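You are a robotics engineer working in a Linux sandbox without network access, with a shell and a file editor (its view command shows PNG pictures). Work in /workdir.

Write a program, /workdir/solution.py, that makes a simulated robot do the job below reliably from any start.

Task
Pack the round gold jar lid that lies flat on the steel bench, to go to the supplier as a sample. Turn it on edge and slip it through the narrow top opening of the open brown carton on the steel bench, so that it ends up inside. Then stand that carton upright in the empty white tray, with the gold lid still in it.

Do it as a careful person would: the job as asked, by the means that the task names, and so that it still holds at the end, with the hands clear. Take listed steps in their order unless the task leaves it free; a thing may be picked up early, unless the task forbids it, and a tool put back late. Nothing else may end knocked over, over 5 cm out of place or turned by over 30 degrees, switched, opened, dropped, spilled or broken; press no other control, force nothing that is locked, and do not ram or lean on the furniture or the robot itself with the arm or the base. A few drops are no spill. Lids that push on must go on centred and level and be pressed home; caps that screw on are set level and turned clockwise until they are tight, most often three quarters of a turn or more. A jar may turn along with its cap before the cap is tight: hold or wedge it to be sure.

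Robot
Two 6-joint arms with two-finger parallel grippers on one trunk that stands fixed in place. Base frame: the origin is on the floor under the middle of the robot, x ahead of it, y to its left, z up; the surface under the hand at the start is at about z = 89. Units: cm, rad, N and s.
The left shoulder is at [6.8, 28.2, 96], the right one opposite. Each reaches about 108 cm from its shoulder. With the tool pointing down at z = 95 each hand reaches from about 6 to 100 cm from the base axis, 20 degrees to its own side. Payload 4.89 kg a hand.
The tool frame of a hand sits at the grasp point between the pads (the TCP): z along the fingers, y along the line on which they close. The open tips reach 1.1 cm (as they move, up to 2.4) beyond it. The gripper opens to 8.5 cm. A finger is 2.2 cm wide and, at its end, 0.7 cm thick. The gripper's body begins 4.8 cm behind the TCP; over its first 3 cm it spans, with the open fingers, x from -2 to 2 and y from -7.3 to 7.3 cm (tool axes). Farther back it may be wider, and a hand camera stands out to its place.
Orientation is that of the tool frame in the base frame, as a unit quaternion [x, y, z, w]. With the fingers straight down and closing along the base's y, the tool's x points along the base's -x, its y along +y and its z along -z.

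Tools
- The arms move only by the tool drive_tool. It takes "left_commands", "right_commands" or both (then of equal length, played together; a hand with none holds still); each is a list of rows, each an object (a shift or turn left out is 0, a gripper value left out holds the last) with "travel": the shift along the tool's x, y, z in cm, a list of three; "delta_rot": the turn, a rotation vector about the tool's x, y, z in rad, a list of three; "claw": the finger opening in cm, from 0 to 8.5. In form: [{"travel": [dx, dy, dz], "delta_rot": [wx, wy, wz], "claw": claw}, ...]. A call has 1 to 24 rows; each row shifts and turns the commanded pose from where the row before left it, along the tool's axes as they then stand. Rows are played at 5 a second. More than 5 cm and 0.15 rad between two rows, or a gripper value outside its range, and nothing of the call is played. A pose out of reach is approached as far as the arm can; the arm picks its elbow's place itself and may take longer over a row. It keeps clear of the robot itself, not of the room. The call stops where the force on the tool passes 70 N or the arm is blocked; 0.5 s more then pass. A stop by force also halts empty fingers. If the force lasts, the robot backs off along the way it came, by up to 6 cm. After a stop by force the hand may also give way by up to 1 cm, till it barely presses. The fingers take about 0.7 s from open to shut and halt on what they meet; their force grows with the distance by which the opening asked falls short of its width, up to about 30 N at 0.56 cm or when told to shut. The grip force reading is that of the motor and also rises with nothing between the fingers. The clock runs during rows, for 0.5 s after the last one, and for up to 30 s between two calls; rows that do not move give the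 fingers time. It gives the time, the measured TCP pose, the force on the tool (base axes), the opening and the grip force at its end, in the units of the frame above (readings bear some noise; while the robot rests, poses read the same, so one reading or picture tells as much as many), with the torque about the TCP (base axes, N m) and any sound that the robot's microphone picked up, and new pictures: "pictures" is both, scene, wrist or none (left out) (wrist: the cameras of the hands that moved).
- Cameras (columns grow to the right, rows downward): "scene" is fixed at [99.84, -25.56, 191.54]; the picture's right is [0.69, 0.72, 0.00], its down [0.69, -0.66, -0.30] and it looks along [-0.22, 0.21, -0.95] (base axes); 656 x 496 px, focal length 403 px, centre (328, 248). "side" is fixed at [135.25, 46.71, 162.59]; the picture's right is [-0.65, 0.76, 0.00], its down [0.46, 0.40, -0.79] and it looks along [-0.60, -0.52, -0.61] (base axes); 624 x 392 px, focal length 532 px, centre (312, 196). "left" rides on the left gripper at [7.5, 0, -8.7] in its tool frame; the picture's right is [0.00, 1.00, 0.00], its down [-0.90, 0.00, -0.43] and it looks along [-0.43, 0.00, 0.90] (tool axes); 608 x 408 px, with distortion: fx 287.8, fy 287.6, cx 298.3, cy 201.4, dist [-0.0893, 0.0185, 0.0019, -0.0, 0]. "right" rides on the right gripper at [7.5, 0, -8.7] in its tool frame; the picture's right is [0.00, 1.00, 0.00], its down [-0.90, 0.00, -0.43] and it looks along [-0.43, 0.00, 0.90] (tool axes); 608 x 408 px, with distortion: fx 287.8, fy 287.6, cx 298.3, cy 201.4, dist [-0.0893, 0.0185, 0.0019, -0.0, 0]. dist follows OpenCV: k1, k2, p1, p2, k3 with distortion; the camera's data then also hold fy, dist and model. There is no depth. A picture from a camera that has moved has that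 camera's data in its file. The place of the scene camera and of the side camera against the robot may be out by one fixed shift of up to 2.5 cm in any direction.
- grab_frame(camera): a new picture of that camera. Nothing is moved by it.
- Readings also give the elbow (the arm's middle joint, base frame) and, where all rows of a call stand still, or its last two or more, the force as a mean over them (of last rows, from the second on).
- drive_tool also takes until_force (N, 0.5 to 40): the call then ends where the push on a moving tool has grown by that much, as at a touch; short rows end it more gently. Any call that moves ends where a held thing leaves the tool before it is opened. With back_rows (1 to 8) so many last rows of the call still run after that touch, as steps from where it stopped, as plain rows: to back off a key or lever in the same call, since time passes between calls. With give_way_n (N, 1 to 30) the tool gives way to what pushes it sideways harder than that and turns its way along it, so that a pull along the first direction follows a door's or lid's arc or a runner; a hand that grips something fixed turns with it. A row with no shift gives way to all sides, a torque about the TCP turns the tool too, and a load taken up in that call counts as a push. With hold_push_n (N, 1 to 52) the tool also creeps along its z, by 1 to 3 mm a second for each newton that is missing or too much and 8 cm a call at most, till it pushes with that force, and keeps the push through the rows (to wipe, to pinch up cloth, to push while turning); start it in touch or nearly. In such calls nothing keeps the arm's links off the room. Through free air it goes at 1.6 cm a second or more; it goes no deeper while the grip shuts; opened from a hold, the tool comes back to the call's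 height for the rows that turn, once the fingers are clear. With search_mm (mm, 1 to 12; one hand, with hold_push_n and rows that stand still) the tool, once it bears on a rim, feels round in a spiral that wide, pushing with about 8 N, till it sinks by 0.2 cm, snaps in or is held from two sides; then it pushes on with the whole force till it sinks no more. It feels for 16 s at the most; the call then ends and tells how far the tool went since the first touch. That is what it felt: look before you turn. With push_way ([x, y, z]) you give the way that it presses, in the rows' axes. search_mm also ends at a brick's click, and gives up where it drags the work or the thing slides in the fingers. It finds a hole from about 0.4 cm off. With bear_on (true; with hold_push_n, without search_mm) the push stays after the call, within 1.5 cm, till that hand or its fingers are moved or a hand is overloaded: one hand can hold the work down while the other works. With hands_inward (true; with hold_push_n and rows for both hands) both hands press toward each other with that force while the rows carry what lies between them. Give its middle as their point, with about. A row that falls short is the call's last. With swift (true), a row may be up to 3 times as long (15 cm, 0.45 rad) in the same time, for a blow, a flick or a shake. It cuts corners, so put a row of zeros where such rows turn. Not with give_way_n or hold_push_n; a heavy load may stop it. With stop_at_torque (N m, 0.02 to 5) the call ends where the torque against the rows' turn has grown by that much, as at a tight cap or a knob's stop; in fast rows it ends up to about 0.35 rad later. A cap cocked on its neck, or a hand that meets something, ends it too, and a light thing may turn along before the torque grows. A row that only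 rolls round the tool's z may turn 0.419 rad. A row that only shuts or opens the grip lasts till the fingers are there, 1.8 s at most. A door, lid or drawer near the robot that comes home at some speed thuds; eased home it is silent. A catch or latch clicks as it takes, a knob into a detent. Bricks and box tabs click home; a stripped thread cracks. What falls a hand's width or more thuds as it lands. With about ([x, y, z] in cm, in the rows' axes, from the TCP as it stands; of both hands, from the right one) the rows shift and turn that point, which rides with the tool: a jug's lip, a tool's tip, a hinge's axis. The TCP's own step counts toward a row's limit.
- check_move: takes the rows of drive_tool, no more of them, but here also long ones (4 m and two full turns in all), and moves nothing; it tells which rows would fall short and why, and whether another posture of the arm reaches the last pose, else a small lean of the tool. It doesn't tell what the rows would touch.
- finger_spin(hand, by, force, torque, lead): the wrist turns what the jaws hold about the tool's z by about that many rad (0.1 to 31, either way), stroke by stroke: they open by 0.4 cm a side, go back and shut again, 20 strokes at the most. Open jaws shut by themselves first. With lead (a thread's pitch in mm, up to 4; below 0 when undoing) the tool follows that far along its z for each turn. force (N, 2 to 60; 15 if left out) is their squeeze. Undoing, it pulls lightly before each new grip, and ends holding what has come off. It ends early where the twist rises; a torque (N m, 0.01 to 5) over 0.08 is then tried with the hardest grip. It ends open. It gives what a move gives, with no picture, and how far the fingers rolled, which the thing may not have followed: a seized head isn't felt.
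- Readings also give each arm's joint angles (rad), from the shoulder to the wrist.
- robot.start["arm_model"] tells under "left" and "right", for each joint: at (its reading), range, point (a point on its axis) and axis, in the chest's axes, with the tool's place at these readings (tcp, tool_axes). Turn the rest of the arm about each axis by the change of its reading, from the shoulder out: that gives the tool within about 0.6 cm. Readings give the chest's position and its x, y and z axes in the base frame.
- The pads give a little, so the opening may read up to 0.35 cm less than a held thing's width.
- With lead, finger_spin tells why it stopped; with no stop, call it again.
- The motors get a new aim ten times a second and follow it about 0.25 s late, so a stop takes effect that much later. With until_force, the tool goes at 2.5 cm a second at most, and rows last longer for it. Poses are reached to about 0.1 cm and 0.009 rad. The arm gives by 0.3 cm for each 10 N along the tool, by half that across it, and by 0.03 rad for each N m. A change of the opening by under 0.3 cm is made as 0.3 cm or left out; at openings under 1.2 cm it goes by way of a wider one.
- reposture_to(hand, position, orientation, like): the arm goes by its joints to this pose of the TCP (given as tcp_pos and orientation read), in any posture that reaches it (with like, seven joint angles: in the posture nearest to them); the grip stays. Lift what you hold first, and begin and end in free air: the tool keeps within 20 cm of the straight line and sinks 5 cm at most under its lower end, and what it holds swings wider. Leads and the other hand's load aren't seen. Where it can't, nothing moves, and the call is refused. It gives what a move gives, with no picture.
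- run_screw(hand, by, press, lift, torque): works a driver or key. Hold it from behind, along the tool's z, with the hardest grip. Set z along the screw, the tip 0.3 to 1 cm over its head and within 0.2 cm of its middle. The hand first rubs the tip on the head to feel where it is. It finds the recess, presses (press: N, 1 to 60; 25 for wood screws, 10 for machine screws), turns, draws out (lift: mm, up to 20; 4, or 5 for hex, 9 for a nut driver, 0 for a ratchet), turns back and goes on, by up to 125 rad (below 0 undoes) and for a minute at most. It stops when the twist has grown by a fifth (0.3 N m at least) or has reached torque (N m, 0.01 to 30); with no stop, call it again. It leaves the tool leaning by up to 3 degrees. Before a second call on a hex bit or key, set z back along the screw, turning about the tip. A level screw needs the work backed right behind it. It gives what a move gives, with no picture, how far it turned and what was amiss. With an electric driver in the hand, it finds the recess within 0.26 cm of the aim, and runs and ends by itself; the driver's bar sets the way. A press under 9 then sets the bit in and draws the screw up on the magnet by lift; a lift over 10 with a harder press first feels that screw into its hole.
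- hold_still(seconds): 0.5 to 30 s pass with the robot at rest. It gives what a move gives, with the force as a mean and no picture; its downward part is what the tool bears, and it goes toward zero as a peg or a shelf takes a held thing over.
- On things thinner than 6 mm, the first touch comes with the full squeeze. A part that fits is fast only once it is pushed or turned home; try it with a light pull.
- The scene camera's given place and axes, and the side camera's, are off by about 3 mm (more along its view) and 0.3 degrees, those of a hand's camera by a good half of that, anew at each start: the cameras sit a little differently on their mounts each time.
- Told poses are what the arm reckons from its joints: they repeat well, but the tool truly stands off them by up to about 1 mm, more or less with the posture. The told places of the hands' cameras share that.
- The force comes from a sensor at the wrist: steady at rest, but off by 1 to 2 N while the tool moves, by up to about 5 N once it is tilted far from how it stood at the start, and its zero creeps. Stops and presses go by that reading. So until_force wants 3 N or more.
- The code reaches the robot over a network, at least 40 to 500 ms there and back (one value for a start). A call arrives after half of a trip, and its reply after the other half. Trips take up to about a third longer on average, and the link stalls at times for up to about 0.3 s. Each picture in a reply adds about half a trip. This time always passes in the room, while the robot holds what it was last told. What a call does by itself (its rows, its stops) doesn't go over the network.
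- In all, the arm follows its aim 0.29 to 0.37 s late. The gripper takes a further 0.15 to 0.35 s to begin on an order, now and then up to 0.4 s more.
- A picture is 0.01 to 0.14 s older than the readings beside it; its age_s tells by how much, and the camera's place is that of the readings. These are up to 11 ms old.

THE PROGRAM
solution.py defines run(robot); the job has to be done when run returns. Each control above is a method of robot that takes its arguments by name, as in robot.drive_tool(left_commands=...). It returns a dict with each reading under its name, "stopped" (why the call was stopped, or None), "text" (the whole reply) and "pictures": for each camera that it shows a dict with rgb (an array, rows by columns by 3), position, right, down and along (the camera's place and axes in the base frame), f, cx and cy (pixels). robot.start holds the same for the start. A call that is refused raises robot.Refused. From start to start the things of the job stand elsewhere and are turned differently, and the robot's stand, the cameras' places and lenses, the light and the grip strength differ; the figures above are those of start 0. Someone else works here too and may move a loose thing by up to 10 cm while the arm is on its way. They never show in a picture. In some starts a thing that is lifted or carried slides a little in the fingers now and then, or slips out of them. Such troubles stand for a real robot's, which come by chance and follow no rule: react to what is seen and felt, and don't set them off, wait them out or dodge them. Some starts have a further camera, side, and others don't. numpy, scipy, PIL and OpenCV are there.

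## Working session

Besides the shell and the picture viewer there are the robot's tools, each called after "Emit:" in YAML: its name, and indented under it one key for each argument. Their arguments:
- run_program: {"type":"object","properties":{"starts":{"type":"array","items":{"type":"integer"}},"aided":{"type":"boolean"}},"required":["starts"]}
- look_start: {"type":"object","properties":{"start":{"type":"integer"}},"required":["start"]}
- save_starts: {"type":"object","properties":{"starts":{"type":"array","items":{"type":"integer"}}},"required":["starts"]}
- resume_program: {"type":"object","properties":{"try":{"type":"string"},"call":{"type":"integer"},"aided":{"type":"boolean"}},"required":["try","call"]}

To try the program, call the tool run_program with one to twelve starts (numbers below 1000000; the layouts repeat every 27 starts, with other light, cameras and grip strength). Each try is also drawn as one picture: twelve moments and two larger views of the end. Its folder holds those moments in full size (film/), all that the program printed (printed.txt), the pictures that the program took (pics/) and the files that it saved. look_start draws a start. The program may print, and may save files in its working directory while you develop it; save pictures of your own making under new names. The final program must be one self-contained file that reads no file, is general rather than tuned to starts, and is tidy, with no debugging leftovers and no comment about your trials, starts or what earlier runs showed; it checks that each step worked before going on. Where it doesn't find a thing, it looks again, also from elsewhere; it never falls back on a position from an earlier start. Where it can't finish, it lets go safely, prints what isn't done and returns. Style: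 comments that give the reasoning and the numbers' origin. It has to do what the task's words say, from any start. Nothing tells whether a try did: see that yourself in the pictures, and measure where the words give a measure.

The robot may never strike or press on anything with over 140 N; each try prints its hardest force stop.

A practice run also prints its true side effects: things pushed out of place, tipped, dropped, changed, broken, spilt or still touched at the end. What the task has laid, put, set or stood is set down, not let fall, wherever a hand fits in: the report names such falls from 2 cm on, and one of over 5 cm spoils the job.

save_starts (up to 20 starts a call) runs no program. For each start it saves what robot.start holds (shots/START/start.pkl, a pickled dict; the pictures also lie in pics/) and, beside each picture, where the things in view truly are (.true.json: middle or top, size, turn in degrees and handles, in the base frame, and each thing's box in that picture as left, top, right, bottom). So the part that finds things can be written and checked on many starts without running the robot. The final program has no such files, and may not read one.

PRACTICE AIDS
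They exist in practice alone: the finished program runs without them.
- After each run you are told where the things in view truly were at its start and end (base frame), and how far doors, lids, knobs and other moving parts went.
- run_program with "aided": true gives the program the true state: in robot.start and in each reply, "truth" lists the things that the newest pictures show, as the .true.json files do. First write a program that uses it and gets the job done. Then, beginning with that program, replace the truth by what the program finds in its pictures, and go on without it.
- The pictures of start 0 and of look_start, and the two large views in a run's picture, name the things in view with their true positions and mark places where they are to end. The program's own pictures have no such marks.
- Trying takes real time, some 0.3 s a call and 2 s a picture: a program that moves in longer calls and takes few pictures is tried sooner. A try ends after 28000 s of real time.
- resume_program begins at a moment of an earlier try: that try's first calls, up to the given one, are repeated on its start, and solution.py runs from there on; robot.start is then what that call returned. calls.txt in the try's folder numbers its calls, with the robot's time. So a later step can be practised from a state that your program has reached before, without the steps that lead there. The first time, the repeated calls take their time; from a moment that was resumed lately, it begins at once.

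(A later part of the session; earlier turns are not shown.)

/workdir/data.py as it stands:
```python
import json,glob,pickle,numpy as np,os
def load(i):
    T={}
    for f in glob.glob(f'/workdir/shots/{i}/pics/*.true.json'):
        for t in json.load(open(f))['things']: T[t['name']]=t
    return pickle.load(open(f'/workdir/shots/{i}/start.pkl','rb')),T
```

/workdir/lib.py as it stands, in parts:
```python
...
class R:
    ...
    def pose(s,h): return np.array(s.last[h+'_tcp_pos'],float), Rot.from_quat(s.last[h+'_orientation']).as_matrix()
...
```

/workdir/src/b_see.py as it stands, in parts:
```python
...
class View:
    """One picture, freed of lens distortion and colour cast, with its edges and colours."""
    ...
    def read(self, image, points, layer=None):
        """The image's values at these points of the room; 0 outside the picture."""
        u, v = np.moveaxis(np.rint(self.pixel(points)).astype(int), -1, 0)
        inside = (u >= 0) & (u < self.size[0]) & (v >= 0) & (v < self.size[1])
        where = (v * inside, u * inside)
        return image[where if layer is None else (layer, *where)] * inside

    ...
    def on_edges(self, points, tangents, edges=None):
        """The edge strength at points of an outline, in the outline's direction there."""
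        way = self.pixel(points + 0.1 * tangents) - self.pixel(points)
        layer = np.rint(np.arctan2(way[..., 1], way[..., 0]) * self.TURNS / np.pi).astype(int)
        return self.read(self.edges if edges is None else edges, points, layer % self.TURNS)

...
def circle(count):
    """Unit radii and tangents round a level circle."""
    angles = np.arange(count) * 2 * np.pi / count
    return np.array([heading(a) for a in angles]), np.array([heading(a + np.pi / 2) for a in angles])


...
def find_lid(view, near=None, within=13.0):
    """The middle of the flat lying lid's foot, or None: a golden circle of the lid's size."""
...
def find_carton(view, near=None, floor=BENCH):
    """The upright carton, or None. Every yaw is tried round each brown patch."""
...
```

```bash
cd /workdir && cat m.py; P=runs/007_start4/pics; python3 m.py v/a.png 3 $P/004_left.png $P/006_left.png $P/011_left.png $P/014_left.png $P/017_left.png $P/019_left.png $P/022_left.png $P/027_left.png $P/029_left.png $P/032_left.png $P/034_left.png $P/041_right.png; cat $P/019_left.json; cat runs/007_start4/calls.txt | cut -c1-150 | head -50; python3 -c "
from data import *
s,T=load(0); print(s.keys()); print(s['arm_model']['left']); print(s['text'][:600]); print({k:(v if k!='rgb' else v.shape) for k,v in s['pictures']['left'].items()})"
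```

```text
import sys,cv2,numpy as np,os
# m.py out cols files...
out=sys.argv[1]; c=int(sys.argv[2]); ims=[]
for f in sys.argv[3:]:
    im=cv2.imread(f); H,W=408,624
    s=min(W/im.shape[1],H/im.shape[0]); im=cv2.resize(im,None,fx=s,fy=s) if s<0.99 else im
    o=np.zeros((H,W,3),np.uint8); o[:im.shape[0],:im.shape[1]]=im[:H,:W]
    cv2.putText(o,os.path.basename(f)[:-4],(5,18),0,0.6,(0,255,0),2); ims.append(o)
while len(ims)%c: ims.append(ims[0]*0)
cv2.imwrite(out,np.vstack([np.hstack(ims[i:i+c]) for i in range(0,len(ims),c)]))
{"position": [70.27, 0.5, 112.12], "right": [0.7542, 0.6565, -0.0037], "down": [0.4642, -0.5293, 0.7101], "along": [0.4643, -0.5373, -0.7041], "f": 287.8, "cx": 298.3, "cy": 201.4, "fy": 287.6, "dist": [-0.0893, 0.0185, 0.0019, -0.0, 0], "model": "radial", "age_s": 0.113}1 1.7 s drive_tool
2 5.9 s drive_tool
3 6.3 s grab_frame
4 8.3 s drive_tool
5 8.9 s grab_frame
6 11.7 s drive_tool
7 13.0 s drive_tool
8 15.2 s drive_tool
9 15.8 s grab_frame
10 18.1 s drive_tool
11 18.5 s grab_frame
12 23.8 s drive_tool
13 24.2 s grab_frame
14 26.0 s drive_tool
15 26.5 s grab_frame
16 29.7 s drive_tool
17 30.2 s grab_frame
18 30.8 s grab_frame
19 33.1 s drive_tool
20 35.2 s drive_tool
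21 35.6 s grab_frame
22 37.5 s drive_tool
23 37.9 s grab_frame
24 40.4 s drive_tool
25 40.8 s grab_frame
26 42.3 s drive_tool
27 42.7 s grab_frame
28 46.2 s drive_tool
29 50.7 s drive_tool
30 51.3 s grab_frame
31 55.0 s drive_tool
32 55.4 s grab_frame
dict_keys(['stopped', 'text', 'time', 'left_tcp_pos', 'left_orientation', 'left_wrist_force', 'left_moment', 'left_opening', 'left_grasp_force', 'left_joint angles', 'left_elbow', 'right_tcp_pos', 'right_orientation', 'right_wrist_force', 'right_moment', 'right_opening', 'right_grasp_force', 'right_joint angles', 'right_elbow', 'chest position', 'chest axes', 'pictures', 'arm_model'])
{'at': [-0.05585, 0.01274, 0.0, 1.4858, 1.49854, 1.57167, -0.0555], 'range': [[-2.96706, 2.96706], [-1.65806, 1.95477], [0.0, 0.0], [0.03491, 2.86234], [-1.15192, 4.76475], [-2.96706, 2.96706], [-3.05433, 3.05433]], 'point': [[6.0, 42.0, 0.0], [6.77, 28.22, 0.0], [6.77, 28.22, 0.0], [6.58, 41.33, 42.5], [45.62, 43.51, 45.32], [46.33, 30.83, 45.32], [56.31, 31.4, 35.32]], 'axis': [[0.0, 0.0, -1.0], [-0.0557, 0.9984, 0.0], [0.0, 0.0, 0.0], [-0.0557, 0.9984, 0.0], [0.0557, -0.9984, 0.0], [0.9984, 0.0557, -0.0001], [0.0001, -0.0009, 1.0]], 'slides': [False, False, False, False, False, False, False], 'tcp': [56.31, 31.41, 21.12], 'tool_axes': [[-1.0, -0.0003, 0.0001], [-0.0003, 1.0, 0.0009], [-0.0001, 0.0009, -1.0]]}
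time: 0.0
left_tcp_pos: [56.32, 31.4, 117.11]
left_orientation: [0.0, 1.0, 0.001, 0.0]
left_wrist_force: [0.0, 0.0, 0.0]
left_moment: [0.0, 0.0, 0.0]
left_opening: 8.52
left_grasp_force: 0.2
left_joint angles: [-0.056, 0.012, 0.0, 1.485, 1.499, 1.573, -0.056]
left_elbow: [6.62, 41.29, 138.48]
right_tcp_pos: [53.38, -17.1, 113.84]
right_orientation: [0.0, 1.0, 0.0, 0.0]
right_wrist_force: [0.0, 0.0, 0.0]
right_moment: [0.0, 0.0, 0.0]
right_opening: 8.52
right_grasp_force: 0.0
right_joint angles: [0.23, 0.061, 0.0, 1.518, 1.58, 1.571, 0.23]
right_elbow: [8.41, -40.7, 138.4]
chest position: [0.01
{'position': array([ 48.76,  31.43, 125.85]), 'right': array([-1.e-03,  1.e+00,  9.e-04]), 'down': array([9.024e-01, 5.000e-04, 4.308e-01]), 'along': array([ 0.4308,  0.0013, -0.9024]), 'f': 287.8, 'cx': 298.3, 'cy': 201.4, 'fy': 287.6, 'dist': array([-0.0893,  0.0185,  0.0019, -0.    ,  0.    ]), 'model': 'radial', 'age_s': 0.102, 'rgb': (408, 608, 3)}
```

View /workdir/v/a.png

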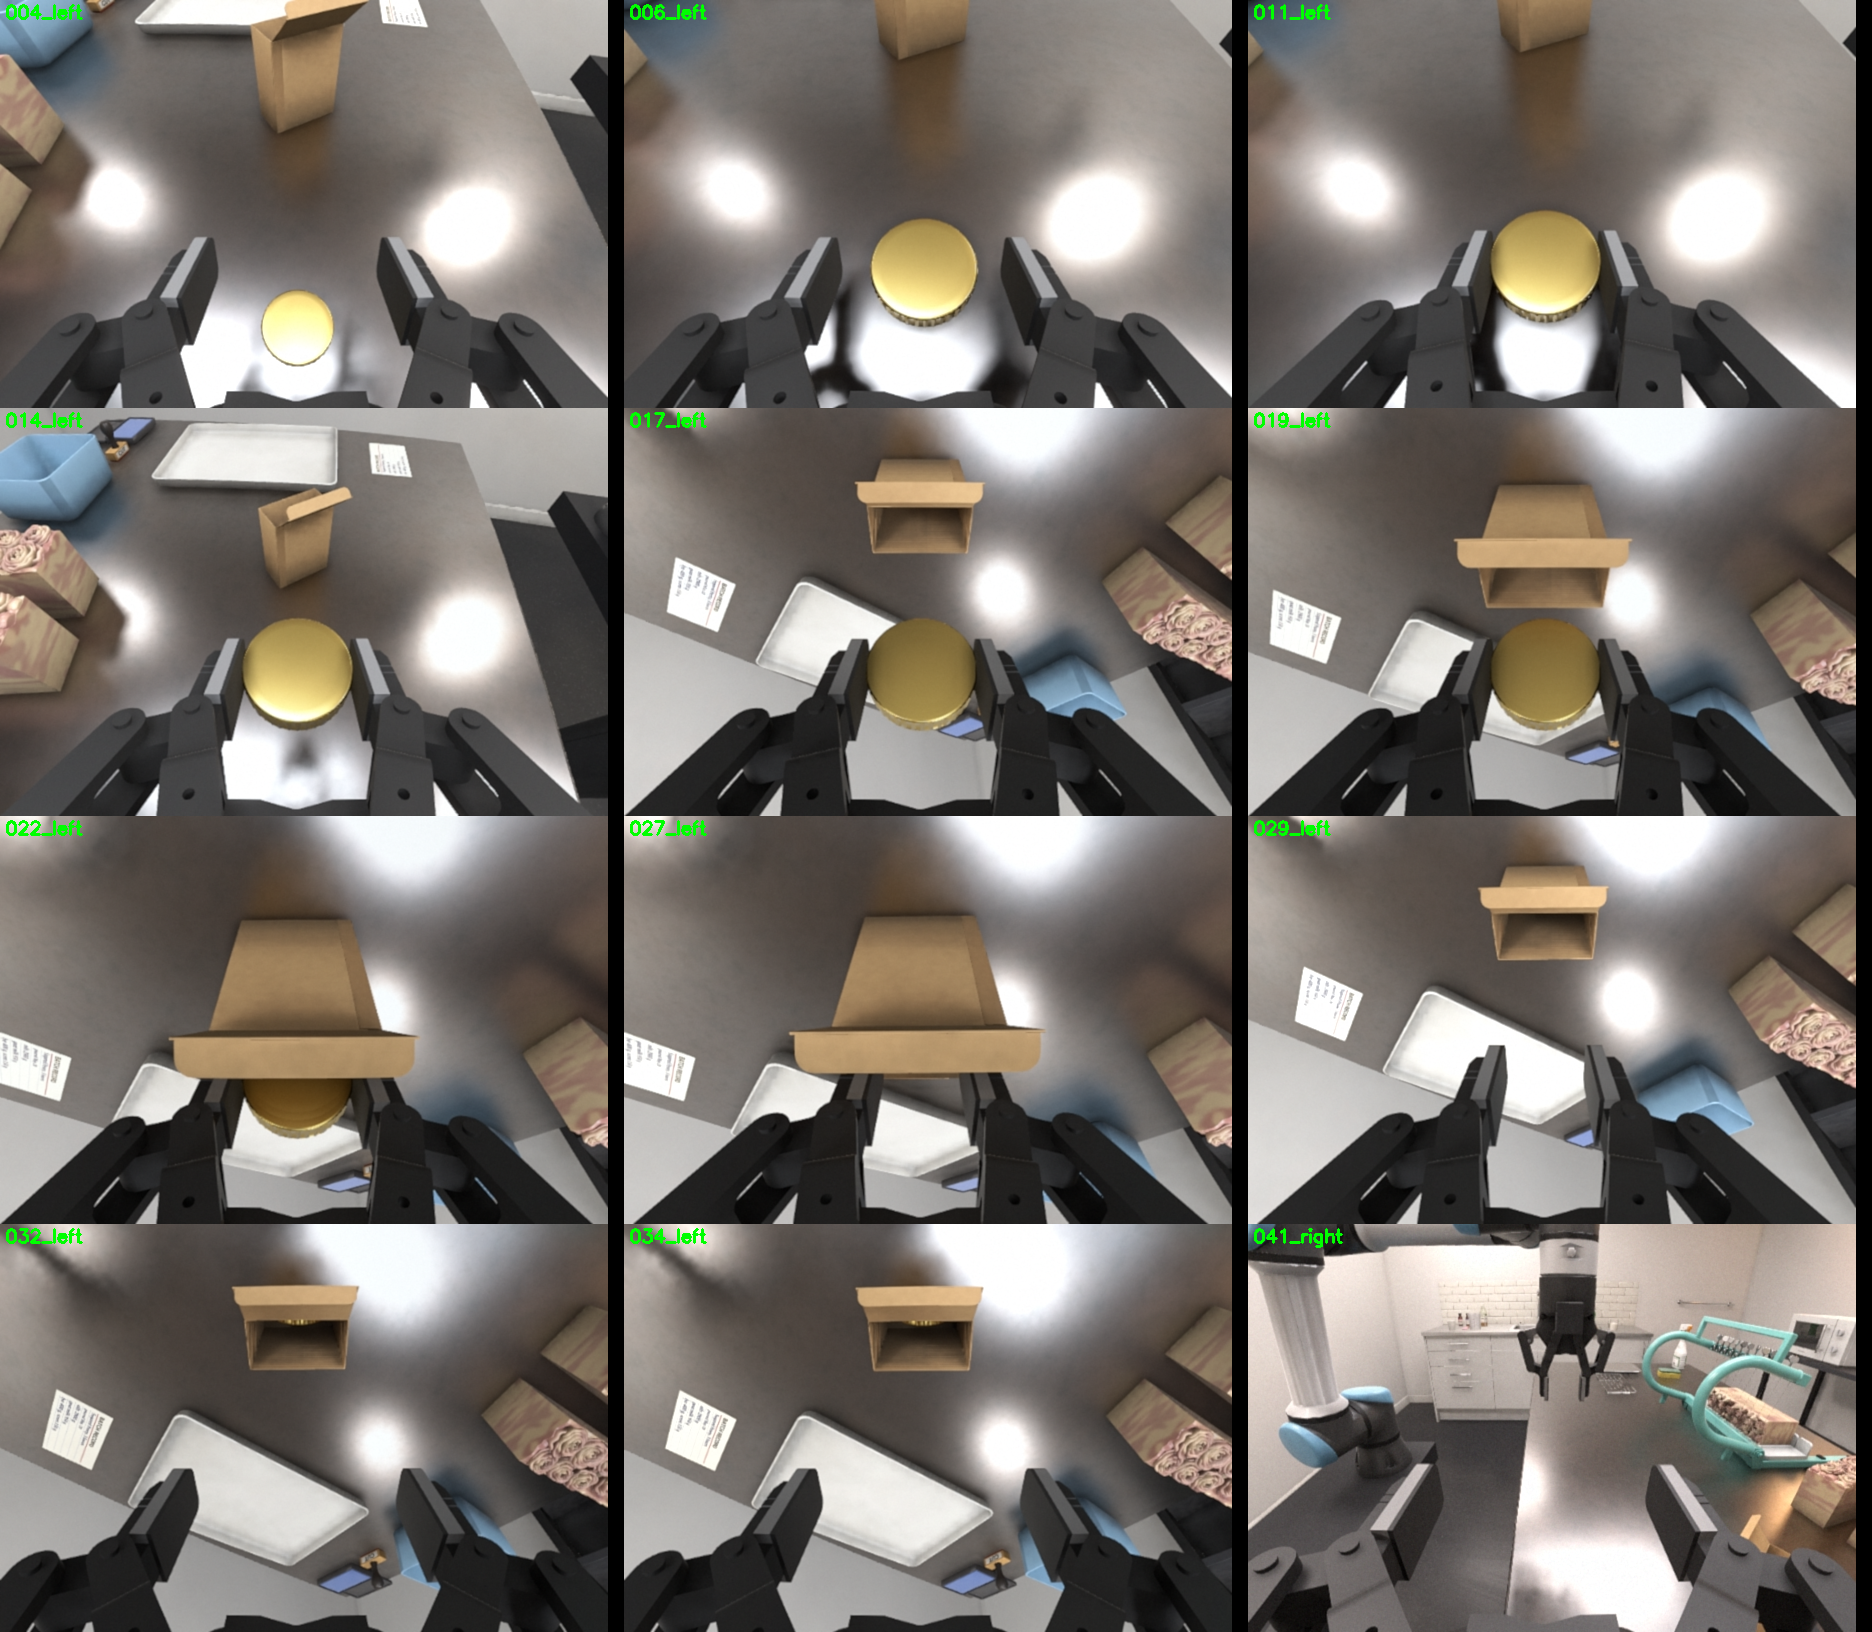

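```bash
cd /workdir && cat > pic.py <<'E'
import json,cv2,numpy as np
def pic(path):
    path=path.replace('.png','').replace('.json','')
    d=json.load(open(path+'.json')); d['rgb']=cv2.imread(path+'.png')[:,:,::-1].copy(); return d
E
cat > t4.py <<'E'
import time
exec(open('src/a_head.py').read()+open('src/b_see.py').read())
from pic import pic
from data import load
for i in range(0,40,3):
    s,T=load(i); p=s['pictures']['scene']; print(i,p['position'],p['f'],p['rgb'].shape[:2],np.round(p['along'],2), s['left_tcp_pos'],s['right_tcp_pos'])
s,T=load(4); print(T['lid']['centre'],T['soap box']['centre'],T['soap box']['yaw'])
for n in ('004','006','014','017','019','022','029','032'):
    v=View(pic(f'runs/007_start4/pics/{n}_left')); t=time.time()
    l=find_lid(v,np.array(T['lid']['centre'])) if n<'010' else None
    c=find_carton(v)
    r,tg=circle(32)
    print(n,l, l is not None and v.on_edges(np.r_[l[:2],90.4]+r*2.3,tg).mean(), c and (np.round(c.pose[:2],2),np.degrees(c.pose[3]).round(1),round(c.fit,2),round(c.colour,2)),round(time.time()-t,1))
E
python3 t4.py; grep -a "centre" runs/007_start4/log.txt | cut -c1-400 | head -8
```

```text
0 [ 99.84 -25.56 191.54] 403.3 (496, 656) [-0.22  0.21 -0.95] [56.32, 31.4, 117.11] [53.38, -17.1, 113.84]
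3 [ 82.53  -4.79 204.53] 582.2 (496, 656) [-0.06 -0.06 -1.  ] [52.65, 19.33, 112.1] [51.06, -23.2, 111.27]
6 [ 69.15  15.21 192.55] 681.4 (496, 656) [-0.02 -0.2  -0.98] [51.7, 21.68, 120.78] [51.0, -23.25, 121.34]
9 [ 84.15   0.87 200.11] 612.1 (496, 656) [-0.06 -0.11 -0.99] [51.74, 21.6, 111.99] [49.63, -25.88, 114.79]
12 [ 73.41   2.13 190.27] 497.1 (496, 656) [-0.11  0.01 -0.99] [50.53, 24.09, 118.72] [51.4, -22.35, 113.6]
15 [ 47.21  -3.8  189.46] 681.4 (496, 656) [ 0.26 -0.01 -0.97] [52.03, 20.83, 117.33] [56.99, -25.43, 114.62]
18 [ 58.11  14.91 204.1 ] 526.3 (496, 656) [ 0.05 -0.15 -0.99] [56.0, 40.88, 111.04] [45.96, -11.56, 117.13]
21 [ 84.54  12.45 195.54] 531.5 (496, 656) [-0.14  0.03 -0.99] [57.03, 46.08, 117.99] [47.18, -4.72, 110.8]
24 [ 54.51  -0.38 204.28] 421.2 (496, 656) [ 0.06 -0.03 -1.  ] [56.42, 31.6, 120.61] [54.83, -11.69, 110.62]
27 [ 93.88   2.63 195.36] 609.2 (496, 656) [-0.2  -0.04 -0.98] [52.24, 29.77, 113.57] [54.83, -24.33, 116.79]
30 [ 76.78   3.08 204.03] 492.7 (496, 656) [-0.06 -0.06 -1.  ] [50.56, 24.18, 116.31] [45.51, -13.39, 120.46]
33 [ 51.43  -2.09 230.7 ] 681.4 (496, 656) [ 0.14 -0.01 -0.99] [60.21, 27.76, 114.63] [50.92, -23.44, 116.93]
36 [ 88.05  -4.21 200.22] 556.3 (496, 656) [-0.13 -0.01 -0.99] [61.72, 25.28, 114.13] [52.26, -20.22, 118.75]
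39 [ 92.17 -13.9  185.63] 488.3 (496, 656) [-0.26  0.1  -0.96] [63.94, 23.62, 111.0] [52.46, -19.74, 117.86]
[73.3, 15.0, 89.7] [77.4, -7.8, 94.0] 41.0
004 [73.4 14.9 89. ] 0.7103518 (array([77.54, -8.26]), np.float64(40.3), np.float32(0.37), np.float32(0.59)) 0.4
006 [73.4 14.9 89. ] 0.6444777 None 0.0
014 None False (array([77.58, -8.31]), np.float64(41.1), np.float32(0.5), np.float32(0.51)) 0.3
017 None False (array([77.27, -7.82]), np.float64(41.4), np.float32(0.44), np.float32(0.92)) 0.3
019 None False (array([77.25, -7.86]), np.float64(41.4), np.float32(0.45), np.float32(0.88)) 0.4
022 None False (array([77.36, -7.94]), np.float64(40.9), np.float32(0.48), np.float32(0.69)) 0.4
029 None False (array([77.12, -7.67]), np.float64(42.0), np.float32(0.47), np.float32(0.91)) 0.4
032 None False (array([77.05, -7.58]), np.float64(41.1), np.float32(0.41), np.float32(1.0)) 0.4
{'name': 'lid', 'centre': [73.3, 14.9, 89.8], 'size': [4.7, 4.7, 1.5], 'yaw': -90.0, 'tilt': 0, 'foot_top_z': [89.0, 90.5]}
{'name': 'lid', 'centre': [73.6, 13.8, 106.3], 'size': [4.7, 4.7, 1.5], 'yaw': -91.0, 'tilt': 0, 'foot_top_z': [105.5, 107.0]} [-0.58770137 -0.01717978  1.76037268]
{'lid': {'name': 'lid', 'centre': [77.5, -7.8, 100.1], 'size': [4.7, 4.7, 1.5], 'yaw': 85.0, 'tilt': 80, 'foot_top_z': [97.2, 102.9]}, 'box': {'name': 'box', 'top': [77.4, -7.8, 89.4], 'size': [6.8, 3.3], 'yaw': 41.0}, 'soap box': {'name': 'soap box', 'centre': [77.4, -7.8, 94.0], 'size': [7.4, 3.9, 10.0], 'yaw': 41.0, 'tilt': 0, 'foot_top_z': [89.0, 99.0]}, 'white drying tray': {'name': 'white dr
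{'lid': {'name': 'lid', 'centre': [76.8, -7.0, 91.8], 'size': [4.7, 4.7, 1.5], 'yaw': 41.0, 'tilt': 90, 'foot_top_z': [89.4, 94.1]}, 'box': {'name': 'box', 'top': [77.2, -7.6, 89.4], 'size': [6.8, 3.3], 'yaw': 42.0}, 'soap box': {'name': 'soap box', 'centre': [77.2, -7.6, 94.0], 'size': [7.4, 3.9, 10.0], 'yaw': 42.0, 'tilt': 0, 'foot_top_z': [89.0, 99.0]}, 'white drying tray': {'name': 'white dryi
{'name': 'lid', 'centre': [76.8, -7.0, 91.8], 'size': [4.7, 4.7, 1.5], 'yaw': 41.0, 'tilt': 90, 'foot_top_z': [89.4, 94.1]}
{'name': 'lid', 'centre': [76.8, -7.0, 91.8], 'size': [4.7, 4.7, 1.5], 'yaw': 41.0, 'tilt': 90, 'foot_top_z': [89.4, 94.1]}
```

```bash
cd /workdir && ls src && python3 - <<'E'
from data import load
import numpy as np
s,T=load(0)
for h in ('left','right'):
    m=s['arm_model'][h]; print(h,m['point'],m['axis'][1],m['range'][6],m['tcp'])
print(s['chest position'])
for i in range(0,40,5):
    s,T=load(i); print(i,s['chest position'],s['chest axes'],s['arm_model']['right']['point'][0],s['arm_model']['right']['axis'][1])
E
cat runs/007_start4/log.txt | cut -c1-220 | grep -a -v "^{" | tail -22
```

```text
a_head.py
b_see.py
left [[6.0, 42.0, 0.0], [6.77, 28.22, 0.0], [6.77, 28.22, 0.0], [6.58, 41.33, 42.5], [45.62, 43.51, 45.32], [46.33, 30.83, 45.32], [56.31, 31.4, 35.32]] [-0.0557, 0.9984, 0.0] [-3.05433, 3.05433] [56.31, 31.41, 21.12]
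right [[6.0, -42.0, 0.0], [2.84, -28.57, 0.0], [2.84, -28.57, 0.0], [8.4, -40.72, 42.42], [46.56, -31.75, 42.06], [43.65, -19.39, 42.06], [53.38, -17.1, 32.05]] [-0.2288, 0.9735, 0.0] [-3.05433, 3.05433] [53.37, -17.1, 17.85]
[0.01, 0.02, 95.99]
0 [0.01, 0.02, 95.99] [[1.0, 0.0, 0.0], [0.0, 1.0, 0.0], [0.0, 0.0, 1.0]] [6.0, -42.0, 0.0] [-0.2288, 0.9735, 0.0]
5 [-0.01, 0.01, 95.99] [[1.0, 0.0, 0.0], [0.0, 1.0, 0.0], [0.0, 0.0, 1.0]] [6.0, -42.0, 0.0] [-0.2916, 0.9565, 0.0]
10 [0.01, -0.0, 96.01] [[1.0, -0.0002, 0.0], [0.0002, 1.0, 0.0], [0.0, 0.0, 1.0]] [6.0, -42.0, 0.0] [-0.1089, 0.9941, 0.0]
15 [-0.0, -0.01, 96.0] [[1.0, -0.0002, 0.0], [0.0002, 1.0, 0.0], [0.0, 0.0, 1.0]] [6.0, -42.0, 0.0] [-0.0641, 0.9979, 0.0]
20 [-0.0, -0.0, 96.01] [[1.0, -0.0002, 0.0], [0.0002, 1.0, 0.0], [0.0, 0.0, 1.0]] [6.0, -42.0, 0.0] [-0.1275, 0.9918, 0.0]
25 [0.01, 0.0, 95.99] [[1.0, -0.0002, 0.0], [0.0002, 1.0, 0.0], [0.0, 0.0, 1.0]] [6.0, -42.0, 0.0] [-0.1038, 0.9946, 0.0]
30 [-0.02, 0.0, 96.0] [[1.0, 0.0, 0.0], [0.0, 1.0, 0.0], [0.0, 0.0, 1.0]] [6.0, -42.0, 0.0] [-0.3415, 0.9399, 0.0]
35 [0.01, 0.01, 96.01] [[1.0, -0.0002, 0.0], [0.0002, 1.0, 0.0], [0.0, 0.0, 1.0]] [6.0, -42.0, 0.0] [-0.2488, 0.9686, 0.0]
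left claw 0 4.73 44.9 [-0.9, 0.8, 0.9] None None
left go [ 73.3  15.  107.7] err [ 0.08  0.01 -0.01] 0.0064 F [-0.8, 1.2, 1.9] open 4.73 44.2 q [-0.112, 0.414, 0.0, 1.578, 2.086, 0.529, 1.682] None t 18.1
swing [-0.11  0.41  1.58  2.09  0.53  1.68] [ 0.41  0.73  0.72  1.77  1.42 -0.42] margin 0.69
 min z 107.44775890512236
left swing err [-0.   -0.01 -0.01] 0.0076 None 23.8 4.73 False
left go [ 76.75  -7.03 106.45] err [ 0.03 -0.02 -0.01] 0.0042 F [-0.9, 0.5, 0.5] open 4.73 44.1 q [0.407, 0.731, 0.0, 0.878, 1.922, 1.422, -0.424] None t 26.0
left go [ 76.75  -7.03 101.6 ] err [ 0.01 -0.01  0.01] 0.0031 F [-0.2, 0.8, -0.3] open 4.73 44.3 q [0.408, 0.74, 0.0, 0.988, 2.047, 1.424, -0.424] None t 29.7
left claw 5.1 5.12 0.0 [-0.1, 0.7, 0.1] None None
thud
left claw 3.5 3.53 0.1 [-0.6, 0.8, 0.1] None None
left go [ 76.75  -7.03 112.45] err [-0.01  0.05 -0.01] 0.0044 F [-0.5, 0.5, -0.2] open 3.53 0.0 q [0.407, 0.737, 0.0, 0.716, 1.765, 1.421, -0.424] None t 37.5
left go [ 81.19 -12.16 112.98] err [-3.27  3.85 -0.4 ] 0.4062 F [-0.5, 0.8, -0.1] open 8.48 0.2 q [0.433, 1.059, 0.0, 0.047, 1.293, 1.484, -0.414] None t 40.4
left go [ 81.19 -12.16 104.98] err [-3.27  3.86  7.39] 0.4042 F [-1.0, 0.7, -0.6] open 8.48 0.1 q [0.433, 1.042, 0.0, 0.087, 1.314, 1.484, -0.414] None t 42.3
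swing [ 0.43  1.04  0.1   1.32  1.48 -0.41] [0.26 0.12 1.5  1.62 1.57 0.26] margin 1.36
 min z 112.0
left swing err [-0.05 -0.03  0.09] 0.006 None 46.2 4.68 False
swing [-0.3  -0.29  1.72  1.43  1.57 -0.3 ] [-0.3   0.14  1.69  0.26  0.3  -0.  ] margin 1.18
 min z 114.16218511488955
right swing err [ 0.    0.02 -0.04] 0.0049 None 50.7 8.51 False
swing [0.26 0.12 1.5  1.62 1.57 0.26] [ 0.26  0.12  1.5   1.62  1.57 -1.31] margin 1.36
 min z 112.0
left swing err [-0.02 -0.06 -0.03] 0.0028 None 55.0 4.68 False
```

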